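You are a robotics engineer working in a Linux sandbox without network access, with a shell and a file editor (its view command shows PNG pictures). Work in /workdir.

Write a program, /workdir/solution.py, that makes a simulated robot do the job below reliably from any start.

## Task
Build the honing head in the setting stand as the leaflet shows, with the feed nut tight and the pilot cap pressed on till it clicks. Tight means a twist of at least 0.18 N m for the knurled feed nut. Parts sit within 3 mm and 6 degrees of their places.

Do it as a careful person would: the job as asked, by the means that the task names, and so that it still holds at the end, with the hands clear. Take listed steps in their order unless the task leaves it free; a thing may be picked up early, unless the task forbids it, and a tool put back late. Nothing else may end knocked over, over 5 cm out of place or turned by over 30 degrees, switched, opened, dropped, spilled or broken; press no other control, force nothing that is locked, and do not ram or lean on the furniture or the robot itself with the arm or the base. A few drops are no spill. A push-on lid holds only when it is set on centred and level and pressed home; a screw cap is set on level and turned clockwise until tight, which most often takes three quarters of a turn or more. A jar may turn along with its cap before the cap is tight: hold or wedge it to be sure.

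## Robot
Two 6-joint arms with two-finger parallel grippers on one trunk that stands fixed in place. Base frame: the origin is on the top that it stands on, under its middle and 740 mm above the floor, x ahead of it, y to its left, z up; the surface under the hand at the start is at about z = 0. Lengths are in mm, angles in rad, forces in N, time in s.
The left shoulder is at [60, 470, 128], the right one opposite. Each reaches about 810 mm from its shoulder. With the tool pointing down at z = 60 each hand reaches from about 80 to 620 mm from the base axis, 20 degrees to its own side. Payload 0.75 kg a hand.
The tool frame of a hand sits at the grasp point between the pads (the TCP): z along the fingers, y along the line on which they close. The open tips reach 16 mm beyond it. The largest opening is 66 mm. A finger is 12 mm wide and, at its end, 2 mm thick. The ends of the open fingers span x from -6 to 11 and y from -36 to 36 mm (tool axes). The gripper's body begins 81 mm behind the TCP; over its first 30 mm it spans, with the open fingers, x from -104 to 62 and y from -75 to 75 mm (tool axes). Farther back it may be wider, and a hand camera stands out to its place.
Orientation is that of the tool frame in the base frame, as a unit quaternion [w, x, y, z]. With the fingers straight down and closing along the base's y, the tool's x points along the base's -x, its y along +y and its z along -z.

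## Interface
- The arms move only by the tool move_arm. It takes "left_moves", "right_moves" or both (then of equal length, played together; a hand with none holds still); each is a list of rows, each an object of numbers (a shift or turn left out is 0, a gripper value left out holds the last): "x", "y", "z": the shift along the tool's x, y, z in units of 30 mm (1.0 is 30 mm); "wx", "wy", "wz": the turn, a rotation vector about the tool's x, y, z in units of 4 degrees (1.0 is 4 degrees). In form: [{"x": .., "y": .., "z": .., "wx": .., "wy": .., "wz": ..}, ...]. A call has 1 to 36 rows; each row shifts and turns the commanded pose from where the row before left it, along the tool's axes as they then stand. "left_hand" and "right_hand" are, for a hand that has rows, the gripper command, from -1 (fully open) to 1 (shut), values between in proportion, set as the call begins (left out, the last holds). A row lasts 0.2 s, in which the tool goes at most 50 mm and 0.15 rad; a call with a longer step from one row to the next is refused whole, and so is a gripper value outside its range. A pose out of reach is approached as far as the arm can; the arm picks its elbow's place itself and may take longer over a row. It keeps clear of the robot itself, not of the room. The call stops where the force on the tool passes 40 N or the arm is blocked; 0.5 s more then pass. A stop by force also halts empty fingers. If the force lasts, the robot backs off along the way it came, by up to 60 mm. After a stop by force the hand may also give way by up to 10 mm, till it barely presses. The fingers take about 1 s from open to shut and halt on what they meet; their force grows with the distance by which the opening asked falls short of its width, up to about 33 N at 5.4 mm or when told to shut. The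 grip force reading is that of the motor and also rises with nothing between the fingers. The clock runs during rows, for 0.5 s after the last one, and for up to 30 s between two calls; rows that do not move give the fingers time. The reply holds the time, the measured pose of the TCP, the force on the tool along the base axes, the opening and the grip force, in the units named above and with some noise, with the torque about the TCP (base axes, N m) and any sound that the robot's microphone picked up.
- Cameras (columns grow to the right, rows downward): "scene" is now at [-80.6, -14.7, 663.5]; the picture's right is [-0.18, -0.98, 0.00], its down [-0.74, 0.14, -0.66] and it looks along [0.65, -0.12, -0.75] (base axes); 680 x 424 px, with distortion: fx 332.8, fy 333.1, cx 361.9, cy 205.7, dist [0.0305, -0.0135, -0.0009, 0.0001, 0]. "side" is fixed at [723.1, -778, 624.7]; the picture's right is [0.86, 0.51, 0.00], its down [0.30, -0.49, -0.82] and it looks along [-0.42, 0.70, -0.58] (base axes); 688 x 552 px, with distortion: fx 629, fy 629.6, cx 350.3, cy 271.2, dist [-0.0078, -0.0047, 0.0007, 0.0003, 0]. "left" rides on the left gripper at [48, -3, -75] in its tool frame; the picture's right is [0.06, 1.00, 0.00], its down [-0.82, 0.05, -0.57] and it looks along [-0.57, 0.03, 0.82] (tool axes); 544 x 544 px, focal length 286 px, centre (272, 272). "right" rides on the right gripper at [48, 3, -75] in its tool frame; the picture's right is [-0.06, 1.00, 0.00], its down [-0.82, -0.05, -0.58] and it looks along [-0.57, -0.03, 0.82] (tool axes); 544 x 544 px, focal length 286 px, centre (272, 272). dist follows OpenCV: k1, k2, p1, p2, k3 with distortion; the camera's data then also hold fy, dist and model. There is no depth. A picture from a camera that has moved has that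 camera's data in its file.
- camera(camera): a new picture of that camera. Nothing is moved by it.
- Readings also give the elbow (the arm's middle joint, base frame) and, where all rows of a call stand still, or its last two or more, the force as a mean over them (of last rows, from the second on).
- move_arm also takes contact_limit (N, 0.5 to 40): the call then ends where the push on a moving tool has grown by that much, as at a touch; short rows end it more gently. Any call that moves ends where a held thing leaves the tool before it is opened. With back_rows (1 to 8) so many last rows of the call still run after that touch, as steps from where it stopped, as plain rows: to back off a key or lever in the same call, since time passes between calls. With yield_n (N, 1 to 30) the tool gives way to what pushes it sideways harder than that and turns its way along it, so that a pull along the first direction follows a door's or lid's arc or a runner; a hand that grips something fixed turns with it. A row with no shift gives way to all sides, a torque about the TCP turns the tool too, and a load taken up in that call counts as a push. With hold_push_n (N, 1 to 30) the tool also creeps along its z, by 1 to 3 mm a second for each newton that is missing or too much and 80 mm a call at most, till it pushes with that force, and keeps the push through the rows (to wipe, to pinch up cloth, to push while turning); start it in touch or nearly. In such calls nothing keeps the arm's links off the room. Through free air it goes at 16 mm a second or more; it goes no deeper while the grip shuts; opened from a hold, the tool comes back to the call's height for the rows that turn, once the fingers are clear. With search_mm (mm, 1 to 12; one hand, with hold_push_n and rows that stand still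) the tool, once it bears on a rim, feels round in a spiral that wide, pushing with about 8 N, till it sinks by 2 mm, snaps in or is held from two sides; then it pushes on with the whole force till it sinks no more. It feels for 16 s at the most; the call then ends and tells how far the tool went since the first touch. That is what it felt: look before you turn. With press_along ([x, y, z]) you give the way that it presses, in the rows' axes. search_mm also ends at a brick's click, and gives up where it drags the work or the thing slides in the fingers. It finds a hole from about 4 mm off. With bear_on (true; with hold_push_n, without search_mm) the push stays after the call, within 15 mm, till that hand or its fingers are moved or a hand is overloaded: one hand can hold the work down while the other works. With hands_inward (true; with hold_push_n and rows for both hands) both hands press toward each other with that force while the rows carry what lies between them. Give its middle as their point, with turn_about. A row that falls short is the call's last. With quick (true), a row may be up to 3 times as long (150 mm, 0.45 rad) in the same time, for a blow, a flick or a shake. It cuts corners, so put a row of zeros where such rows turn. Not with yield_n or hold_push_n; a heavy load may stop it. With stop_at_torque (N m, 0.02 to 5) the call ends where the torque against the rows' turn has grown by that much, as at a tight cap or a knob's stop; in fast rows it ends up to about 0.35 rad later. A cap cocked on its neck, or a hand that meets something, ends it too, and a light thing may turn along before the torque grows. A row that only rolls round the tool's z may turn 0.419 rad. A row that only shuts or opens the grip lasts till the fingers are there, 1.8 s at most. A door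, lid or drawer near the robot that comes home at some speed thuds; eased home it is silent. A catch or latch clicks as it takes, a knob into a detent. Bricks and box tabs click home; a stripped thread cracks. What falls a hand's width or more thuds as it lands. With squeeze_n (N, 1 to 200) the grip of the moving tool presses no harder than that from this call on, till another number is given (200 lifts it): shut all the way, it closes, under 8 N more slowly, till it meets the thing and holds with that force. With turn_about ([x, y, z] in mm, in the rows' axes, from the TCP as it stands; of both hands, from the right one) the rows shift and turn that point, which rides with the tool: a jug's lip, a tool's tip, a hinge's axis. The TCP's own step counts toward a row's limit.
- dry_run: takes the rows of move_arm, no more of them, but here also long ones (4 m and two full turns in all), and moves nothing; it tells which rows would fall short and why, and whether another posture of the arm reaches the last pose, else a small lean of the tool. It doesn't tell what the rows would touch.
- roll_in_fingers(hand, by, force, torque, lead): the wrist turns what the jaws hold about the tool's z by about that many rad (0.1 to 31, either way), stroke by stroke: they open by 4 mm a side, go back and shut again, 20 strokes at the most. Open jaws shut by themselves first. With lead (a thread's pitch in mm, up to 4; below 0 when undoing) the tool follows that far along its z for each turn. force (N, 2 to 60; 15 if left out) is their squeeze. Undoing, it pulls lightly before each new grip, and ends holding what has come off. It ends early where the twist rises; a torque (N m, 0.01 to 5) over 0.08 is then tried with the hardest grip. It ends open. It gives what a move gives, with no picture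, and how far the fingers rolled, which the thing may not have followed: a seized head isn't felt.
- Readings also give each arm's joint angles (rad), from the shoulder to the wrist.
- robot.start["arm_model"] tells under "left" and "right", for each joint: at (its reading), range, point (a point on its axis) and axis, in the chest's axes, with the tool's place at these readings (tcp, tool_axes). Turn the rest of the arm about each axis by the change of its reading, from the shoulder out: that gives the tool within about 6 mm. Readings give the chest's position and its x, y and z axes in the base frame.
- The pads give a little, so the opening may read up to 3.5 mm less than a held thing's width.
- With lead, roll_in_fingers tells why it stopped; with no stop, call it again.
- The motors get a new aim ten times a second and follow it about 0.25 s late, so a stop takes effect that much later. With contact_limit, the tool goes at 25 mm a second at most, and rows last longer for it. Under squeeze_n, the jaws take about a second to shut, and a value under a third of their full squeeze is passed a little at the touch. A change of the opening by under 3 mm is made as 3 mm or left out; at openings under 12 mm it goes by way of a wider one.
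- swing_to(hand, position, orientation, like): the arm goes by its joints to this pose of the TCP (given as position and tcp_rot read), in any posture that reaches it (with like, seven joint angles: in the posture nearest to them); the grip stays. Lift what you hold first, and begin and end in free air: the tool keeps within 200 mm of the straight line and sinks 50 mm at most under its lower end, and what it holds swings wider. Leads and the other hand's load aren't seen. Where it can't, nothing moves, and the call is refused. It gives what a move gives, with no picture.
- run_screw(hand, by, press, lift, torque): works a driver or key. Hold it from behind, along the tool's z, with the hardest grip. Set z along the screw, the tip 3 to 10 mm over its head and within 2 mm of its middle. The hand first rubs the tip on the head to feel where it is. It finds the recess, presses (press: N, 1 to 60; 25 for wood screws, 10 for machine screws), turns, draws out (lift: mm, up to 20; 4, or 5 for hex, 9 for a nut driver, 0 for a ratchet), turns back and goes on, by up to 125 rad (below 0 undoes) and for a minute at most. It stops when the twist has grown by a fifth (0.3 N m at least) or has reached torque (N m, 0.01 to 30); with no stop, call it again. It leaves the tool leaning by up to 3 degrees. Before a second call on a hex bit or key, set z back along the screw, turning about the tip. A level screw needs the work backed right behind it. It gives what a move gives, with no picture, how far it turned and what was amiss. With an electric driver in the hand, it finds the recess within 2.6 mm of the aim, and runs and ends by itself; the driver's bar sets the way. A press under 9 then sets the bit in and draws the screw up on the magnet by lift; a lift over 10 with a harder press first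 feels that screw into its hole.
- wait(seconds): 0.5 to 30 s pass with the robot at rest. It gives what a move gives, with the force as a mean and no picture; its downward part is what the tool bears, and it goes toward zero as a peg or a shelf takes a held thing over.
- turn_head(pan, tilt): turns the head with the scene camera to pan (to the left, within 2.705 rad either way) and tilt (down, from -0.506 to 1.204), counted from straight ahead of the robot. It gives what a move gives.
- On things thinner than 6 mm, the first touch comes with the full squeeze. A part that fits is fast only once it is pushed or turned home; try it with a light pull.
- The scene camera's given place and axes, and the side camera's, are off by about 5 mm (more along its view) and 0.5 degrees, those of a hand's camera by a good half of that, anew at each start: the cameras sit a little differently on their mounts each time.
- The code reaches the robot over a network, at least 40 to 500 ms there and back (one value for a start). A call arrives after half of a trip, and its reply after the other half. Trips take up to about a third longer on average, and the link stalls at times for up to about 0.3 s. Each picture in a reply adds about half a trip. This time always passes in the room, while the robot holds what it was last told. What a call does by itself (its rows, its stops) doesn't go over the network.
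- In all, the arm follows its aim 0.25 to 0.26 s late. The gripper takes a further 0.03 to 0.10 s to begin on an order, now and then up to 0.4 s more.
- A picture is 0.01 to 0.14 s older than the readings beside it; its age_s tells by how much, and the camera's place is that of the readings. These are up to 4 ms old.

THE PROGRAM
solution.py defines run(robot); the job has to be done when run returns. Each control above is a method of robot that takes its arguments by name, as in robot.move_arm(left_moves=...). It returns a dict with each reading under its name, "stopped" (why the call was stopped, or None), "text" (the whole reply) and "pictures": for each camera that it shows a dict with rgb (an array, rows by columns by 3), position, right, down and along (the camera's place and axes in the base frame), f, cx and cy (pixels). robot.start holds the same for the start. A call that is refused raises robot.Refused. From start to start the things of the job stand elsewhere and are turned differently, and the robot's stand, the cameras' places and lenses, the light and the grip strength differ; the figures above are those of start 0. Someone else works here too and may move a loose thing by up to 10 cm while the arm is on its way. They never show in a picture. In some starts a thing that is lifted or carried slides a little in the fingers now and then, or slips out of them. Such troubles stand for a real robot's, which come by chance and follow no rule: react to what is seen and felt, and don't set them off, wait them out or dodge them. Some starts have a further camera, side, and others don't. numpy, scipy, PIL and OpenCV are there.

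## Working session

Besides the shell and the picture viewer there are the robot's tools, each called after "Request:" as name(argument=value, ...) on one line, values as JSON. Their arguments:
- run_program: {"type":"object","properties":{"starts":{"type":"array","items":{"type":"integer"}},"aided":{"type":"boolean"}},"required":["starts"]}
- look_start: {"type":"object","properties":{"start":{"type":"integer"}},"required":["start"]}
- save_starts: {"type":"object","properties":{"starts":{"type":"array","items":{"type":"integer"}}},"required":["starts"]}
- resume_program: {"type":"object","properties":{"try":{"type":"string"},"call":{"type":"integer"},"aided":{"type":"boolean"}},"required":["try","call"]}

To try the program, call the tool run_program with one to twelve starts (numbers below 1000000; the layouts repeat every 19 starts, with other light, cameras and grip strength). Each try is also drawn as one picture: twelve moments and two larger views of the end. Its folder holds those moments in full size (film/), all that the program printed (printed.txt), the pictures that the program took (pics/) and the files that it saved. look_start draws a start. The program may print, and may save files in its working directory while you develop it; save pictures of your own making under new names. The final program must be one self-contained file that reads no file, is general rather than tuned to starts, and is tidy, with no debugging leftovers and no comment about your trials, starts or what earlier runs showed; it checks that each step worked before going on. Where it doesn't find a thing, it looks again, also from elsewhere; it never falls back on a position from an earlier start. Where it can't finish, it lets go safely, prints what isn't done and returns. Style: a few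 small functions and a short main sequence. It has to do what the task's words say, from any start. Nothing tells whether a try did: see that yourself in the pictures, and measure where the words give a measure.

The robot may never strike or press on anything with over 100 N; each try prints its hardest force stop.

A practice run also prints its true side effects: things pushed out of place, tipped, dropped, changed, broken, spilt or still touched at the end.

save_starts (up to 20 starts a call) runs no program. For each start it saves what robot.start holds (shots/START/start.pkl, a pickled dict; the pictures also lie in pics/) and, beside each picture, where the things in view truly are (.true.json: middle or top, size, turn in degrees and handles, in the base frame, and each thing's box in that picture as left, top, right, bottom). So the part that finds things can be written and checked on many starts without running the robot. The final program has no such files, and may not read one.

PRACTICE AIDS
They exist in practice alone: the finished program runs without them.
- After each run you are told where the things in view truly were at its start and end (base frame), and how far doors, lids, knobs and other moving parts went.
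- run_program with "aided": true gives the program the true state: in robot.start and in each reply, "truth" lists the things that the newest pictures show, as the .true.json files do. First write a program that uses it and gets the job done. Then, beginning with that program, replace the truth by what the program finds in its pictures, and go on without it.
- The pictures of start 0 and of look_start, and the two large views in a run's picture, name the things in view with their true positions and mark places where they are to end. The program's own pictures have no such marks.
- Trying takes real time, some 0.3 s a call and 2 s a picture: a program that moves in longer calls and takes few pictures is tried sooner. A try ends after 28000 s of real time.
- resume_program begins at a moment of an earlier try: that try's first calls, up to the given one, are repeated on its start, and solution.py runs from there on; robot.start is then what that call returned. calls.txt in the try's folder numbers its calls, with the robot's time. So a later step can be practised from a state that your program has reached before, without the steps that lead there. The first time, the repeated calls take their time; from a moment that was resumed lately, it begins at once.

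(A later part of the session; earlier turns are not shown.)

View /workdir/pics/m1.png

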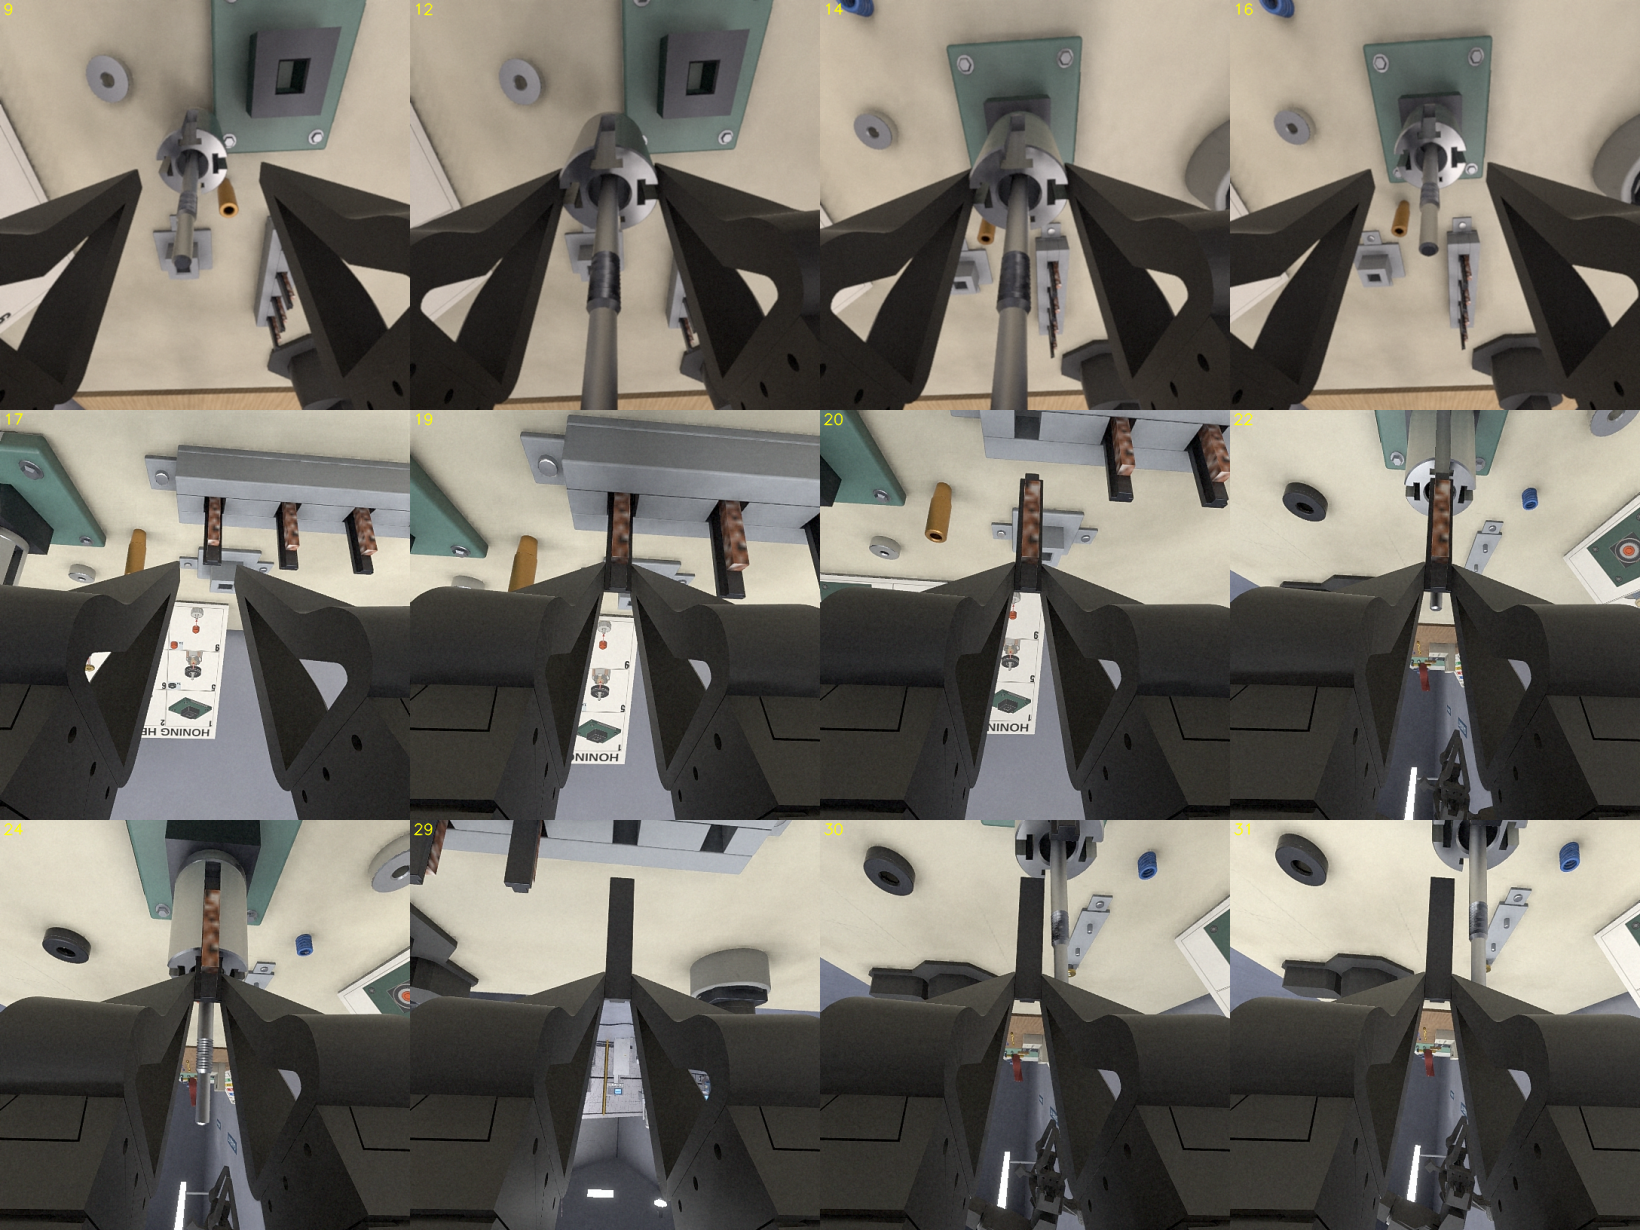

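View /workdir/runs/009_start18/film.png

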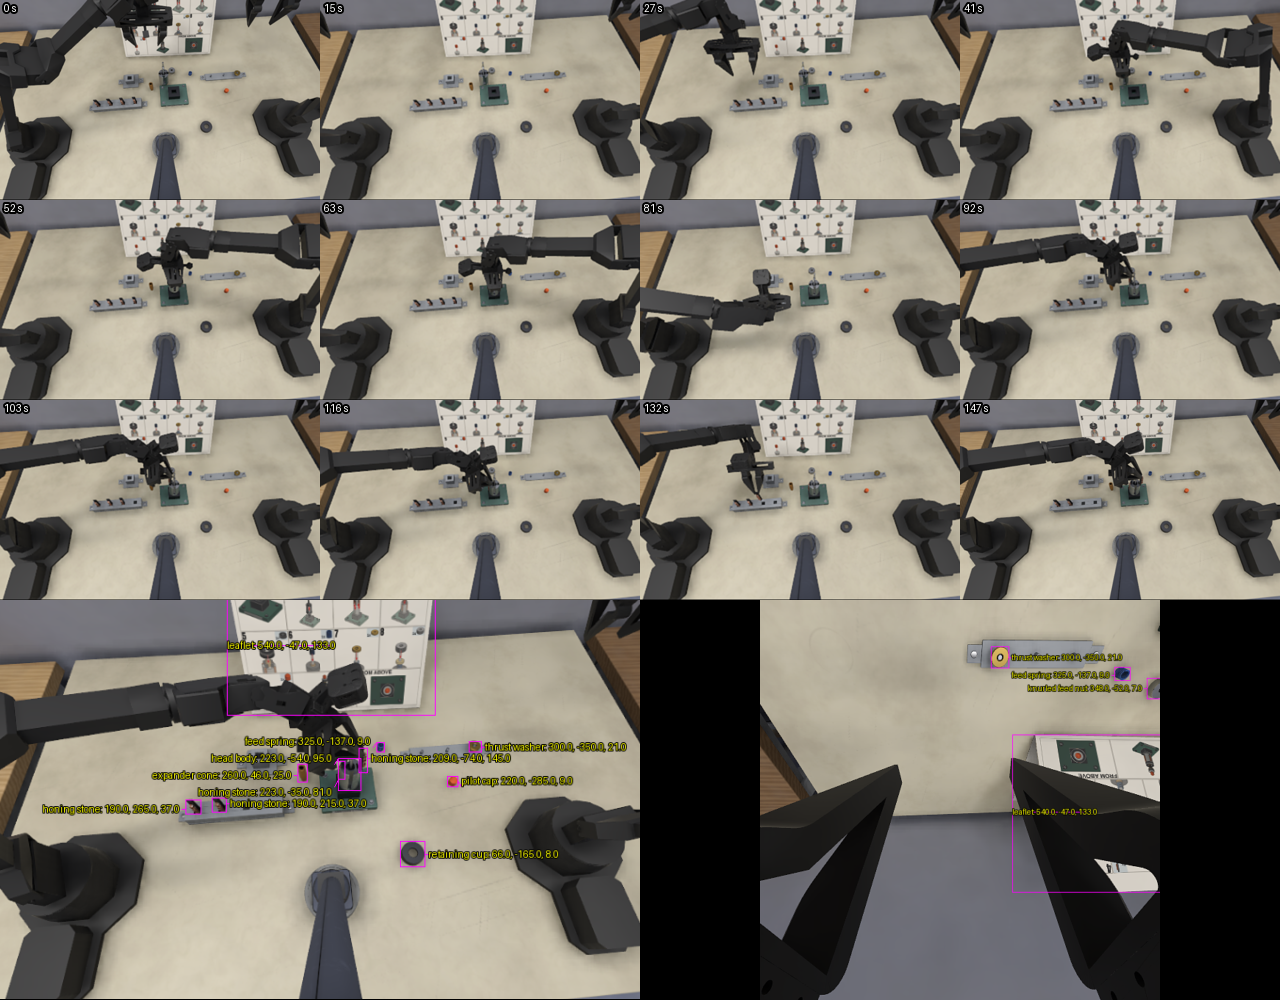

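```bash
cd /workdir; ls dev dev/src; wc -l dev/src/*.py; cat dev/src/a_math.py dev/src/b_shapes.py
```

```text
dev:
build.py
crop.py
dbg.py
e1.py
e2.py
e3.py
e4.py
e5.py
e6.py
env.py
g1.py
g2.py
g3.py
g4.py
g5.py
g6.py
geo.py
k1.py
k2.py
k3.py
k4.py
kin.py
kin_7_0.pkl
kin_7_12.pkl
lib0.py
lib1.py
logs.py
pnp.py
sheet.py
src
t1.py
t2.py
t3.py
t4.py
truthcell.py
vis.py
x1.py

dev/src:
a_math.py
b_shapes.py
c_vision.py
d_arm.py
e_calib.py
f_cell.py
g_plan.py
   86 dev/src/a_math.py
  260 dev/src/b_shapes.py
  153 dev/src/c_vision.py
  157 dev/src/d_arm.py
   67 dev/src/e_calib.py
  101 dev/src/f_cell.py
  113 dev/src/g_plan.py
  937 total
"""Builds the honing head in the setting stand.

The hand cameras are calibrated on the fingers and the arms' joint offsets on the fixtures. Every part is then
found by fitting its edges in a picture, picked up, measured again in the fingers, set in place and checked.
Lengths are in mm and angles in rad; poses are 4 x 4 matrices in the base frame unless their name says otherwise.
"""
import functools
import itertools

import cv2
import numpy as np
from scipy.spatial import ConvexHull, cKDTree
from scipy.spatial.transform import Rotation

cv2.setNumThreads(1)
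DEG = np.pi / 180
RANDOM = np.random.default_rng(0)


class Failed(Exception):
    """A step did not work."""


# ---------------------------------------------------------------- poses

def frame(position=(0, 0, 0), turn=(0, 0, 0)):
    """The pose with this position and this rotation vector."""
    pose = np.eye(4)
    pose[:3, :3] = cv2.Rodrigues(np.array(turn, float))[0]
    pose[:3, 3] = position
    return pose


def shift(x=0, y=0, z=0):
    return frame((x, y, z))


def spin(angle):
    return frame(turn=(0, 0, angle))


def pitch(angle):
    return frame(turn=(0, angle, 0))


def twist(vector):
    return frame(vector[:3], vector[3:])


def untwist(pose):
    return np.concatenate([pose[:3, 3], cv2.Rodrigues(pose[:3, :3])[0].ravel()])


def inv(pose):
    result = np.eye(4)
    result[:3, :3] = pose[:3, :3].T
    result[:3, 3] = -pose[:3, 3] @ pose[:3, :3]
    return result


def apply(pose, points):
    return np.asarray(points, float) @ pose[:3, :3].T + pose[:3, 3]


def norm(vectors):
    return np.linalg.norm(vectors, axis=-1)


def spread(x, y, z, rx, ry, rz):
    """The covariance of a pose from its standard deviations in mm and degrees."""
    return np.diag(np.square([x, y, z, rx * DEG, ry * DEG, rz * DEG]))


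def carry_over(cov, pose):
    """A pose covariance given in some frame, seen from the frame that has this pose in it."""
    back = inv(pose)
    turn = back[:3, :3]
    adjoint = np.block([[turn, np.cross(back[:3, 3], turn.T).T], [np.zeros((3, 3)), turn]])
    return adjoint @ cov @ adjoint.T


def slopes_of(function, at):
    """How the pose function(at) moves, in its own frame, with each of its arguments."""
    back = inv(function(at))
    return np.array([untwist(back @ function(at + 1e-3 * step)) / 1e-3 for step in np.eye(len(at))]).T


# ---------------------------------------------------------------- shapes

class Shape:
    """What a camera sees of a thing (edges and round flanks) and the room it takes (convex solids)."""

    def __init__(self, spacing):
        self.spacing = spacing
        self.points, self.tangents = np.zeros((0, 3)), np.zeros((0, 3))
        self.flanks, self.hulls, self.planes = [], [], []

    def steps(self, length, least=1):
        count = max(least, round(length / self.spacing))
        return (np.arange(count) + 0.5) / count

    def add(self, points, tangents):
        self.points, self.tangents = np.vstack([self.points, points]), np.vstack([self.tangents, tangents])
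        return self

    def line(self, a, b):
        a, b = np.array(a, float), np.array(b, float)
        length = norm(b - a)
        along = 0.5 + self.steps(length - 1)[:, None] * (length - 1)
        return self.add(a + along * (b - a) / length, np.tile((b - a) / length, (len(along), 1)))

    def chain(self, corners, z):
        for a, b in zip(corners, corners[1:]):
            self.line((*a, z), (*b, z))
        return self

    def rectangle(self, x0, x1, y0, y1, z):
        return self.chain([(x0, y0), (x1, y0), (x1, y1), (x0, y1), (x0, y0)], z)

    def ring(self, radius, z, at=(0, 0), start=0, end=2 * np.pi):
        angles = start + self.steps(radius * (end - start), 6) * (end - start)
        cos, sin = np.cos(angles), np.sin(angles)
        return self.add(np.c_[cos, sin, 0 * cos] * radius + (*at, z), np.c_[-sin, cos, 0 * cos])

    def flank(self, a, b, radius_a, radius_b):
        a, b = np.array(a, float), np.array(b, float)
        length = norm(b - a)
        self.flanks.append((a, (b - a) / length, radius_a, (radius_b - radius_a) / length, self.steps(length) * length))
        return self

    def solid(self, corners):
        self.hulls.append(np.array(corners, float))
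        self.planes.append(np.unique(ConvexHull(corners).equations.round(5), axis=0))
        return self

    def box(self, x0, x1, y0, y1, z0, z1, edges="top foot sides"):
        for name, z in (("top", z1), ("foot", z0)):
            if name in edges:
                self.rectangle(x0, x1, y0, y1, z)
        if "sides" in edges:
            for x, y in itertools.product((x0, x1), (y0, y1)):
                self.line((x, y, z0), (x, y, z1))
        return self.solid(list(itertools.product((x0, x1), (y0, y1), (z0, z1))))

    def rod(self, r0, r1, z0, z1, edges="top foot sides", at=(0, 0)):
        for name, radius, z in (("top", r1, z1), ("foot", r0, z0)):
            if name in edges:
                self.ring(radius, z, at)
        if "sides" in edges:
            self.flank((*at, z0), (*at, z1), r0, r1)
        return self.solid([(at[0] + radius * np.cos(angle), at[1] + radius * np.sin(angle), z)
                           for radius, z in ((r0, z0), (r1, z1)) for angle in np.arange(20) * np.pi / 10])

    def corners(self):
        return np.vstack(self.hulls)

    def balls(self):
        """Middles and radii of balls that hold the solids."""
        middles = np.array([(hull.min(0) + hull.max(0)) / 2 for hull in self.hulls])
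        return middles, np.array([norm(hull - middle).max() for hull, middle in zip(self.hulls, middles)])

    def outline(self, eye):
        """The edges and the flanks' outlines as seen from the eye, with their directions."""
        points, tangents = [self.points], [self.tangents]
        for foot, axis, radius, taper, along in self.flanks:
            height = (eye - foot) @ axis
            out = eye - foot - height * axis
            distance = max(norm(out), 1e-6)
            cos = np.clip((radius + taper * height) / distance, -1, 1)
            for side in (1, -1):
                normal = (cos * out + side * np.sqrt(1 - cos ** 2) * np.cross(axis, out)) / distance
                points.append(foot + normal * radius + along[:, None] * (axis + taper * normal))
                tangents.append(np.tile((axis + taper * normal) * (abs(cos) < 0.97), (len(along), 1)))
        return np.vstack(points), np.vstack(tangents)

    def hides(self, points, eye, grown):
        """Which points the solids, grown by so much, hide from the eye."""
        hidden = np.zeros(len(points), bool)
        rays = eye - points
        for planes, middle, radius in zip(self.planes, *self.balls):
            near = np.flatnonzero(norm(np.cross(middle - points, rays)) < (radius + 2) * norm(rays))
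            if len(near):
                rate = rays[near] @ planes[:, :3].T + 1e-9
                cut = -(points[near] @ planes[:, :3].T + planes[:, 3] - grown) / rate
                enters, leaves = np.where(rate < 0, cut, 0).max(1), np.where(rate > 0, cut, 1).min(1)
                hidden[near] |= np.maximum(enters, 0) < np.minimum(leaves, 1)
        return hidden

    def gap(self, points, radii, within=30):
        """The least distance of these balls from the solids, counted up to `within`."""
        least = within
        for planes, middle, radius in zip(self.planes, *self.balls):
            near = norm(points - middle) < radius + radii + least
            if near.any():
                least = min(least, ((points[near] @ planes[:, :3].T + planes[:, 3]).max(1) - radii[near]).min())
        return least


def stand_shape():
    shape = Shape(2).box(-24, 24, -24, 24, 14, 40).rectangle(-9.8, 9.8, -9.8, 9.8, 40)
    corners = [(-47, -57), (47, -57), (47, 57), (-47, 57)]
    for a, b in zip(corners, corners[1:] + corners[:1]):
        shape.flank((*a, 11), (*b, 11), 3, 3).flank((*a, 3), (*b, 3), 3, 3)
    rounding = np.array([way for way in itertools.product((-1, 0, 1), repeat=3) if any(way)])
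    shape.solid(np.vstack([3 * rounding / norm(rounding)[:, None] + (*a, z) for a in corners for z in (3, 11)]))
    for bolt in itertools.product((-37, 37), (-47, 47)):
        shape.ring(6, 15.2, bolt).rod(4.5, 4.5, 14, 19.2, "", bolt)
    return shape


def bolted(shape, ear, start, end):
    """Adds the two ears by which a fixture is bolted down."""
    for side in (1, -1):
        shape.box(-ear, ear, side * start, side * end, 0, 3.5, "top")
    return shape


def rack_shape():
    shape = bolted(Shape(2.5).box(-20, 20, -100, 100, 0, 26), 11.8, 100, 122.6)
    for y in POCKETS:
        shape.rectangle(-7, 7, y - 7, y + 7, 26)
    return shape.ring(4.2, 6.7, (0, 112)).ring(4.2, 6.7, (0, -112))


def holder_shape():
    shape = Shape(2.5).box(-35, 35, -35, 35, 0, 6).box(-18, 18, -18, 18, 6, 32)
    return bolted(shape, 11.8, 35, 58)


def strip_shape():
    shape = bolted(Shape(2.5).box(-18, 18, -85, 85, 0, 6), 11.8, 85, 108)
    shape.rod(8, 8, 6, 18, "foot sides", (0, -60)).rod(3, 3, 18, 24, "", (0, -60))
    return shape.rod(3.5, 3.5, 6, 18, "top sides").rod(3.5, 3.5, 6, 18, "top sides", (0, 60))


def leaflet_shape():
    shape = Shape(8).chain([(-96, -210), (-96, 210)], 2).chain([(90, -210), (90, 210)], 265)
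    shape.line((-96, 210, 2), (90, 210, 265)).line((-96, -210, 2), (90, -210, 265))
    return shape.solid([(x, y, z) for y in (-210, 210) for x, z in ((-96, 0), (-96, 3), (90, 265), (97, 0))])


def robot_shape():
    """The camera post and the feet of both arms."""
    shape = Shape(10).rod(50, 50, 0, 70, "").box(-110, 25, -25, 25, 70, 700, "")
    for y in (470, -470):
        shape.rod(104, 104, 0, 12, "", (60, y)).rod(72, 72, 12, 170, "", (60, y))
    return shape


def body_shape():
    shape = Shape(1.5).box(-8, 8, -8, 8, 0, 26, "foot sides").rod(21, 21, 26, 86, "foot sides").ring(9.65, 86)
    slot = np.array([(20.6, -3.83), (15.25, -3.83), (15.25, -6.3), (11.6, -6.3)])
    for quarter in np.arange(4) * np.pi / 2:
        corners = np.vstack([slot, slot[::-1] * (1, -1)]) @ spin(quarter)[:2, :2].T
        shape.chain(corners, 86).chain(corners[[0, -1]], 32.5)
        shape.ring(20.2, 86, start=quarter + 0.19, end=quarter + np.pi / 2 - 0.19)
        for corner in corners[[0, -1]]:
            shape.line((*corner, 32.5), (*corner, 86))
    return shape.rod(3.8, 3.8, 86, 121.5, "sides").rod(3.9, 3.9, 121.5, 136.5).rod(3, 3, 136.5, 156, "top sides")


def stone_shape():
    """A stone with its abrasive towards +x."""
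    shape = Shape(1).box(-5.8, -2.85, -5.9, 5.9, 0, 62, "sides").box(-5.8, 0.14, -3.4, 3.4, 0, 62, "")
    shape.box(-2.85, 5.65, -3.5, 3.5, 0, 50.7, "")
    for z, front in ((0, 5.65), (62, 0.14)):
        half = [(front, 3.4), (-2.85, 3.4), (-2.85, 5.9), (-5.8, 5.9)]
        shape.chain(half + [(x, -y) for x, y in half[::-1]] + half[:1], z)
    for y in (3.5, -3.5):
        shape.line((5.65, y, 0), (5.65, y, 50.7))
    return shape.chain([(0.14, 3.5), (5.65, 3.5), (5.65, -3.5), (0.14, -3.5)], 50.7)


def ring_shape(radius, height, bore):
    """A plain ring with chamfered rims."""
    shape = Shape(1).rod(radius, radius, 0.6, height - 0.6).rod(radius - 0.7, radius - 0.7, 0, height, "")
    return shape.ring(bore, height).ring(bore, 0)


def cone_shape():
    shape = Shape(1).rod(6.3, 8.3, 0, 18, "foot sides").rod(8.4, 8.4, 18, 49.2, "top sides").rod(7.6, 7.6, 49, 50, "")
    return shape.ring(4.9, 50).ring(4.9, 0)


def cap_shape():
    return Shape(1).rod(9, 9, 0, 13.7).rod(9, 5, 13.7, 18, "top sides")


def finger_corners(opening, side):
    """The corners of one finger in the tool frame: four each at its tip, its knee and its root."""
    sections = ((-0.95, 9.04, 0, 1.3, 16), (-15.36, 16.91, 3.97, 19.5, -24), (-27, 27, 4, 22, -62))
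    return np.array([(x, side * (opening / 2 + y), z) for x0, x1, y0, y1, z in sections
                     for x, y in ((x0, y0), (x1, y0), (x1, y1), (x0, y1))])


def fingers_shape(opening):
    shape = Shape(1)
    for side in (1, -1):
        corners = finger_corners(opening, side)
        for a, b in ((0, 1), (0, 4), (2, 6), (1, 2)):
            shape.line(corners[a], corners[b])
        shape.solid(corners[:8]).solid(corners[4:])
    return shape


def grid(xs, ys, zs):
    return np.array(list(itertools.product(xs, ys, zs)), float)


@functools.lru_cache(maxsize=32)
def hand_balls(opening):
    """Middles and radii of balls that cover the hand, in the tool frame."""
    fingers = []
    for side in (1, -1):
        tip, knee, root = finger_corners(opening, side).reshape(3, 4, 3)
        for a, b, count in ((tip, knee, 11), (knee, root, 6)):
            for share in np.linspace(0, 1, count):
                section = a + share * (b - a)
                fingers += [section + part * (np.roll(section, 1, 0) - section) for part in (0, 1 / 3, 2 / 3)]
    groups = ((np.vstack(fingers), 0),
              (grid((-22, 0, 22), np.linspace(-66, 66, 11), (-90, -104)), 13),
              (grid((38, 52), (-8, 8), (-80, -95)), 16),
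              (grid(np.linspace(-90, -45, 4), (-14, 14), np.linspace(-97, -160, 5)), 20),
              (grid((0,), (0,), (-130, -155, -180, -205)), 48))
    return np.vstack([points for points, _ in groups]), np.concatenate([[radius] * len(points) for points, radius in groups])


POCKETS = (-75, -25, 25, 75)
SHAPES = {"stand": stand_shape(), "rack": rack_shape(), "holder": holder_shape(), "strip": strip_shape(),
          "leaflet": leaflet_shape(), "robot": robot_shape(), "body": body_shape(), "stone": stone_shape(),
          "cone": cone_shape(), "cup": ring_shape(22.5, 16, 9.7), "spring": ring_shape(8, 18, 5.3),
          "washer": ring_shape(13, 6, 5.2), "nut": ring_shape(16, 14, 5.3), "cap": cap_shape()}


class Thing:
    """A shape at a pose."""

    def __init__(self, kind, pose, shape=None):
        self.kind, self.pose, self.shape = kind, pose, shape or SHAPES[kind]

    def at(self, pose):
        return Thing(self.kind, pose, self.shape)
```

```bash
cd /workdir/dev; cat src/c_vision.py src/d_arm.py
```

```text
# ---------------------------------------------------------------- fitting shapes to pictures

class Fit:
    """A pose found in a picture, its information matrix and how well the edges agreed (0 to 1)."""

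    def __init__(self, pose, info, score, count):
        self.pose, self.info, self.score, self.count = pose, info, score, count


class View:
    """A picture without distortion and the pose of its camera."""

    def __init__(self, picture):
        u, _, vt = np.linalg.svd(np.c_[picture["right"], picture["down"], picture["along"]])
        self.pose = frame(picture["position"])
        self.pose[:3, :3] = u @ vt
        self.doubt = spread(4, 4, 6, 0.5, 0.5, 0.5)
        self.focal, self.centre = picture["f"], np.array([picture["cx"], picture["cy"]]) - 0.5
        self.image = np.asarray(picture["rgb"], np.float32)
        if picture.get("dist") is not None:
            lens, ideal = (np.array([[self.focal, 0, self.centre[0]], [0, fy, self.centre[1]], [0, 0, 1]])
                           for fy in (picture.get("fy", self.focal), self.focal))
            self.image = cv2.undistort(self.image, lens, np.asarray(picture["dist"], float), None, ideal)
        self.size = np.array(self.image.shape[1::-1])
        smooth = cv2.GaussianBlur(self.image, (0, 0), 0.6)
        self.dx, self.dy = cv2.Scharr(smooth, -1, 1, 0) / 32, cv2.Scharr(smooth, -1, 0, 1) / 32
        self.blockers = []

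    def project(self, points, pose=np.eye(4)):
        seen = apply(inv(self.pose) @ pose, points)
        return seen[..., :2] / np.maximum(seen[..., 2:], 1e-3) * self.focal + self.centre

    def slopes(self, points, pose, normals):
        """How far the points' pixels move along the normals with each step of the pose."""
        local = inv(self.pose) @ pose
        seen = apply(local, points)
        inward = -(normals * seen[:, :2]).sum(1) / seen[:, 2]
        moves = (np.c_[normals, inward] * self.focal / seen[:, 2:]) @ local[:3, :3]
        return np.hstack([moves, np.cross(points, moves)])

    def visible(self, thing, others):
        """The thing's edge points that can be seen and stand apart from each other, with their normals in the picture."""
        points, tangents = thing.shape.outline(apply(inv(thing.pose), self.pose[:3, 3]))
        pixels, depth = self.project(points, thing.pose), apply(inv(self.pose) @ thing.pose, points)[:, 2]
        runs = self.project(points + 0.1 * tangents, thing.pose) - pixels
        normals = runs[:, ::-1] * (1, -1) / np.maximum(norm(runs), 1e-9)[:, None]
        keep = np.flatnonzero((depth > 20) & (norm(runs) * depth > 0.025 * self.focal)
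                              & (pixels > 4).all(1) & (pixels < self.size - 5).all(1))
        for other in [thing, *others, *self.blockers]:
            back = inv(other.pose)
            keep = keep[~other.shape.hides(apply(back @ thing.pose, points[keep]), apply(back, self.pose[:3, 3]),
                                           -0.12 if other is thing else 0.7)]
        a, b = keep[cKDTree(pixels[keep]).query_pairs(3.0, output_type="ndarray").T]
        apart = np.abs(((pixels[a] - pixels[b]) * normals[a]).sum(1))
        crowded = (apart > 0.6) & (apart < 1.8) & (np.abs((normals[a] * normals[b]).sum(1)) > 0.9)
        keep = np.setdiff1d(keep, np.r_[a[crowded], b[crowded]])
        return points[keep], normals[keep]

    def match(self, pixels, normals, width):
        """For each pixel, how far along its normal the best edge within about `width` lies, and its weight."""
        reach = np.ceil(2.5 * width + 1)
        offsets, rise = np.arange(-reach, reach + 0.1, 0.5), 0
        for side in (-1, 0, 1):
            at = (pixels + side * normals[:, ::-1] * (1, -1))[:, None] + normals[:, None] * offsets[:, None]
            for image, part in ((self.dx, normals[:, :1, None]), (self.dy, normals[:, 1:, None])):
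                rise = rise + cv2.remap(image, at.astype(np.float32), None, cv2.INTER_CUBIC) * part
        rise = np.sqrt((rise ** 2).mean(-1)) / 3
        middle = rise[:, 1:-1]
        peaks = (middle >= rise[:, :-2]) & (middle > rise[:, 2:]) & (middle > 1.5)
        merit = np.where(peaks, np.minimum(middle, 25) * np.exp(-0.5 * (offsets[1:-1] / width) ** 2), 0)
        rows, best = np.arange(len(pixels)), merit.argmax(1)
        a, b, c = (rise[rows, best + k] for k in range(3))
        misses = offsets[best + 1] + 0.25 * (a - c) / np.minimum(a - 2 * b + c, -1e-6)
        return misses, np.where(merit[rows, best] > 0, b / (b + 5), 0)

    def edge_maps(self):
        """How clearly each pixel lies on an edge, for eight directions of its normal."""
        xx, xy, yy = ((a * b).sum(-1) for a, b in ((self.dx, self.dx), (self.dx, self.dy), (self.dy, self.dy)))
        across = [np.sqrt(np.abs(xx * float(np.cos(a) ** 2) + xy * float(np.sin(2 * a)) + yy * float(np.sin(a) ** 2)))
                  for a in np.arange(8) * np.pi / 8]
        clear = (np.maximum(across[k] - across[k - 4], 0) for k in range(8))
        return [cv2.copyMakeBorder(cv2.GaussianBlur(edge / (edge + 8), (0, 0), 1.2), *[MARGIN] * 4, cv2.BORDER_CONSTANT)
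                for edge in clear]

    def votes(self, pixels, normals, reach):
        """How well these edge points fit for each shift of up to `reach` pixels."""
        bins = np.round(np.arctan2(normals[:, 1], normals[:, 0]) * 8 / np.pi).astype(int) % 8
        corners = np.clip(np.round(pixels).astype(int), 0, self.size - 1) + MARGIN - reach
        span = 2 * reach + 1
        return sum(self.edge_maps[k][y:y + span, x:x + span] for k, (x, y) in zip(bins, corners)) / len(bins)


MARGIN = 100


def refine(view, thing, expected, cov, others=(), widths=(3, 2, 1.5, 1, 1)):
    """Moves the thing onto the picture's edges, starting at its pose and drawn towards the expected one."""
    pose, prior = thing.pose, np.linalg.inv(cov)
    for step, width in enumerate(widths):
        if step % 2 == 0:
            points, normals = view.visible(thing.at(pose), others)
            if len(points) < 12:
                return Fit(pose, 0 * prior, 0, 0)
        misses, strengths = view.match(view.project(points, pose), normals, width)
        slopes = view.slopes(points, pose, normals)
        weighted = slopes.T * strengths / (1 + (misses / (0.6 * width)) ** 2) / (3 * width ** 2)
        info = weighted @ slopes
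        pose = pose @ twist(np.linalg.solve(info + prior, weighted @ misses + prior @ untwist(inv(pose) @ expected)))
    return Fit(pose, info, (strengths * np.exp(-0.5 * (misses / 0.7) ** 2)).mean(), len(points))


def surprise(pose, expected, cov):
    miss = untwist(inv(expected) @ pose)
    return miss @ np.linalg.solve(cov, miss)


def seeds(view, thing, expected, cov, others, samples):
    """Poses drawn round the thing's pose, each slid to where the picture's edges suit it best, with their merit."""
    points, normals = view.visible(thing, others)
    if len(points) < 12:
        return []
    points, normals = (array[::max(1, len(array) // 110)] for array in (points, normals))
    middle = points.mean(0)
    slopes = view.slopes(np.array([middle, middle]), thing.pose, np.eye(2))
    blur = slopes @ cov @ slopes.T + 4 * np.eye(2)
    slide = cov @ slopes.T @ np.linalg.inv(blur)
    reach = int(min(3.5 * np.sqrt(blur.diagonal().max()), MARGIN))
    shifts = np.dstack(np.meshgrid(*[np.arange(-reach, reach + 1)] * 2))
    from_expected = shifts + view.project(middle, thing.pose) - view.project(middle, expected)
    cost = 0.003 * (from_expected @ np.linalg.inv(blur) * from_expected).sum(-1)
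    found = []
    for index, draw in enumerate(RANDOM.multivariate_normal(np.zeros(6), cov, samples)):
        draw = (draw - slide @ slopes @ draw) * (index > 0)
        merit = view.votes(view.project(points, thing.pose @ twist(draw)), normals, reach) - cost
        best = np.unravel_index(merit.argmax(), merit.shape)
        found.append((merit[best], thing.pose @ twist(draw + slide @ shifts[best]), expected))
    return found


def locate(view, thing, cov, others=(), guesses=None, samples=10):
    """The best fit of a thing that is near its pose, or near one of the guesses, within this covariance."""
    found = [seed for guess in guesses or [thing.pose] for seed in seeds(view, thing.at(guess), guess, cov, others, samples)]
    best = Fit(thing.pose, np.zeros((6, 6)), 0, 0)
    for _, pose, expected in sorted(found, key=lambda seed: -seed[0])[:3]:
        closer = seeds(view, thing.at(pose), pose, cov / 6, others, samples) or [(0, pose)]
        fit = refine(view, thing.at(max(closer, key=lambda seed: seed[0])[1]), expected, cov, others, (4, 3, 2, 1.5, 1, 1, 1))
        fit.score -= 0.002 * surprise(fit.pose, expected, cov)
        best = max(best, fit, key=lambda each: each.score)
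    record(view, thing, cov, others, guesses, best)  #DBG
    return best


# ---------------------------------------------------------------- arms

SIDES = {"left": 1, "right": -1}
LOWEST = np.array([-2.9, -1.75, 0.30, -2.4, 0.25, -2.97])
HIGHEST = np.array([2.9, 1.17, 2.95, 2.4, 2.12, 2.97])
FRICTION_LAG = np.array([0.0045, 0.011, 0.004, 0.0015, 0.002, 0.0035])
FULL_OPENING = 66


def joint_signs(side):
    return np.array([-SIDES[side], 1, 1, -SIDES[side], 1, -SIDES[side]])


def links(side, joints):
    """The poses of the elbow, the wrist and the tool."""
    a = joints * joint_signs(side)
    elbow = frame((60, 470 * SIDES[side], 128), (0, 0, a[0])) @ pitch(a[1]) @ frame((59.55, 0, 300), (0, a[2], 0))
    wrist = elbow @ frame((0, 0, 300), (0, 0, a[3])) @ pitch(a[4])
    return elbow, wrist, wrist @ frame((0, 0, 199.7), (0, 0, a[5]))


def forward(side, joints):
    return links(side, joints)[2]


def backward(side, tool):
    """The joint angles that give this tool pose, or None if it is too far."""
    x, y, z = apply(tool, (0, 0, -199.7)) - (60, 470 * SIDES[side], 128)
    upper, kink = np.hypot(59.55, 300), np.arctan2(59.55, 300)
    cos = (x * x + y * y + z * z - upper ** 2 - 300 ** 2) / (600 * upper)
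    if abs(cos) >= 1:
        return None
    waist, bend = np.arctan2(y, x), np.arccos(cos)
    shoulder = np.arctan2(np.hypot(x, y), z) - np.arctan2(300 * np.sin(bend), upper + 300 * cos) - kink
    rest = inv(spin(waist) @ pitch(shoulder + bend + kink)) @ tool
    wrist = np.arctan2(rest[1, 2], rest[0, 2]), np.arccos(np.clip(rest[2, 2], -1, 1)), np.arctan2(rest[2, 1], -rest[2, 0])
    return np.array([waist, shoulder, bend + kink, *wrist]) * joint_signs(side)


def between(start, end, step=25):
    """Poses along the straight way from start to end."""
    turn = untwist(inv(start) @ end)
    count = int(max(1, np.ceil(norm(turn[:3]) / step), np.ceil(norm(turn[3:]) / 0.1)))
    return [start @ twist(turn * (index + 1) / count) for index in range(count)]


class Arm:
    """One arm: its readings, its estimated joint offsets, its camera and what it holds."""

    def __init__(self, robot, side):
        self.robot, self.side = robot, side
        self.offsets = np.zeros(6)
        self.read(robot.start)
        self.aim, self.heading = self.joints.copy(), np.zeros(6)
        self.stated_mount = inv(forward(side, self.joints)) @ View(robot.start["pictures"][side]).pose
        self.mount = self.stated_mount
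        self.held = None

    def read(self, reply):
        """Takes over a reply's readings; the finer position reading sharpens the rounded joint angles."""
        self.reply, self.opening = reply, reply[self.side + "_opening"]
        self.joints = np.delete(reply[self.side + "_joint angles"], 2)
        tool = forward(self.side, self.joints)
        slopes = tool[:3, :3] @ slopes_of(lambda joints: forward(self.side, joints), self.joints)[:3]
        miss = reply[self.side + "_position"] - tool[:3, 3]
        self.joints = self.joints + slopes.T @ np.linalg.solve(slopes @ slopes.T + 1e4 * np.eye(3), miss)
        return reply

    @property
    def pose(self):
        """Where the tool truly is, as far as known."""
        return forward(self.side, self.joints + self.offsets)

    def joints_for(self, pose, margin=0.0):
        """The joint readings at which the tool truly has this pose, or None."""
        joints = backward(self.side, pose)
        if joints is not None and (joints - self.offsets > LOWEST + margin).all() and (joints - self.offsets < HIGHEST - margin).all():
            return joints - self.offsets
        return None

    def send(self, rows, **options):
        rows = [dict(zip(("x", "y", "z", "wx", "wy", "wz"), map(float, np.r_[row[:3] / 30, row[3:] / (4 * DEG)])))
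                for row in rows]
        return self.read(self.robot.move_arm(**{self.side + "_moves": rows}, **options))

    def follow(self, waypoints, **options):
        """Goes through these joint readings, leading each joint by its friction. Tells why it stopped, if it did."""
        rows, last, lag = [], self.joints, self.aim - self.joints - FRICTION_LAG * self.heading
        for joints in waypoints:
            self.heading = np.where(np.abs(joints - last) > 4e-4, np.sign(joints - last), self.heading)
            lag = lag * np.exp(-np.abs(joints - last).max() / 0.4)
            aim = joints + lag + FRICTION_LAG * self.heading
            rows += self.rows_between(self.aim, aim)
            self.aim, last = aim, joints
        for first in range(0, len(rows), 36):
            if self.send(rows[first:first + 36], **options)["stopped"]:
                self.aim, self.heading = self.joints.copy(), np.zeros(6)
                say("   stopped:", self.reply["stopped"])  #DBG
                return self.reply["stopped"]
        return None

    def rows_between(self, start, end):
        step = untwist(inv(forward(self.side, start)) @ forward(self.side, end))
        if norm(step[:3]) < 49 and norm(step[3:]) < 0.148:
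            return [step]
        middle = (start + end) / 2
        return self.rows_between(start, middle) + self.rows_between(middle, end)

    def joint_steps(self, start, end):
        """Even steps from one posture to another, each short enough for one row."""
        poses = [forward(self.side, joints) for joints in np.linspace(start, end, 7)]
        moves = np.array([untwist(inv(a) @ b) for a, b in zip(poses, poses[1:])])
        count = int(np.ceil(6 * max(norm(moves[:, :3]).max() / 38, norm(moves[:, 3:]).max() / 0.125)))
        return np.linspace(start, end, count + 1)[1:]

    def line(self, pose, step=25, **options):
        """Moves the tool straight to this pose, `step` mm in each row."""
        waypoints = [self.joints_for(each, -0.06) for each in between(self.pose, pose, step)]
        if any(joints is None for joints in waypoints):
            raise Failed("the %s arm cannot reach there" % self.side)
        return self.follow(waypoints, **options)

    def settle(self, pose, tolerance, point=(0, 0, 16), tries=6):
        """Corrects the arm until this point of the tool is where the pose puts it."""
        for _ in range(tries):
            if norm(apply(self.pose, point) - apply(pose, point)) < tolerance or self.line(pose):
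                break
        say("   settle", _, apply(self.pose, point) - apply(pose, point), untwist(inv(pose) @ self.pose)[3:] / DEG)  #DBG

    def grip(self, opening, **options):
        """Sets the fingers' opening; 0 shuts them on what lies between."""
        command = float(np.clip(1 - 2 * opening / FULL_OPENING, -1, 1))
        self.send([np.zeros(6)] * 2, **{self.side + "_hand": command}, **options)
        say("   grip", opening, self.opening, self.reply[self.side + "_grasp_force"])  #DBG

    def look(self):
        """A picture from the hand's camera, placed by the calibration."""
        picture = self.robot.camera(camera=self.side)["pictures"][self.side]
        view = View(picture)
        say("   drift", (view.pose @ inv(self.stated_mount) - forward(self.side, self.joints))[:3, 3])  #DBG
        view.joints, view.tool = self.joints, self.pose
        view.pose = view.tool @ self.mount
        view.blockers = [Thing("fingers", view.tool, fingers_shape(round(self.opening, 1)))]
        keep_picture(view, picture, self.side)  #DBG
        return view

    def calibrate_camera(self):
        """Finds the camera's true place on the hand from where it sees the fingers."""
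        view = self.look()
        fingers, view.blockers = view.blockers[0], []
        fit = locate(view, fingers, carry_over(spread(3, 3, 3, 0.3, 0.3, 0.3), inv(self.mount)), samples=20)
        if fit.score > 0.3:
            self.mount = inv(fit.pose) @ view.pose
        say("mount", self.side, fit.score, untwist(inv(self.stated_mount) @ self.mount) / [1, 1, 1, DEG, DEG, DEG])  #DBG
        return fit.score > 0.3
```

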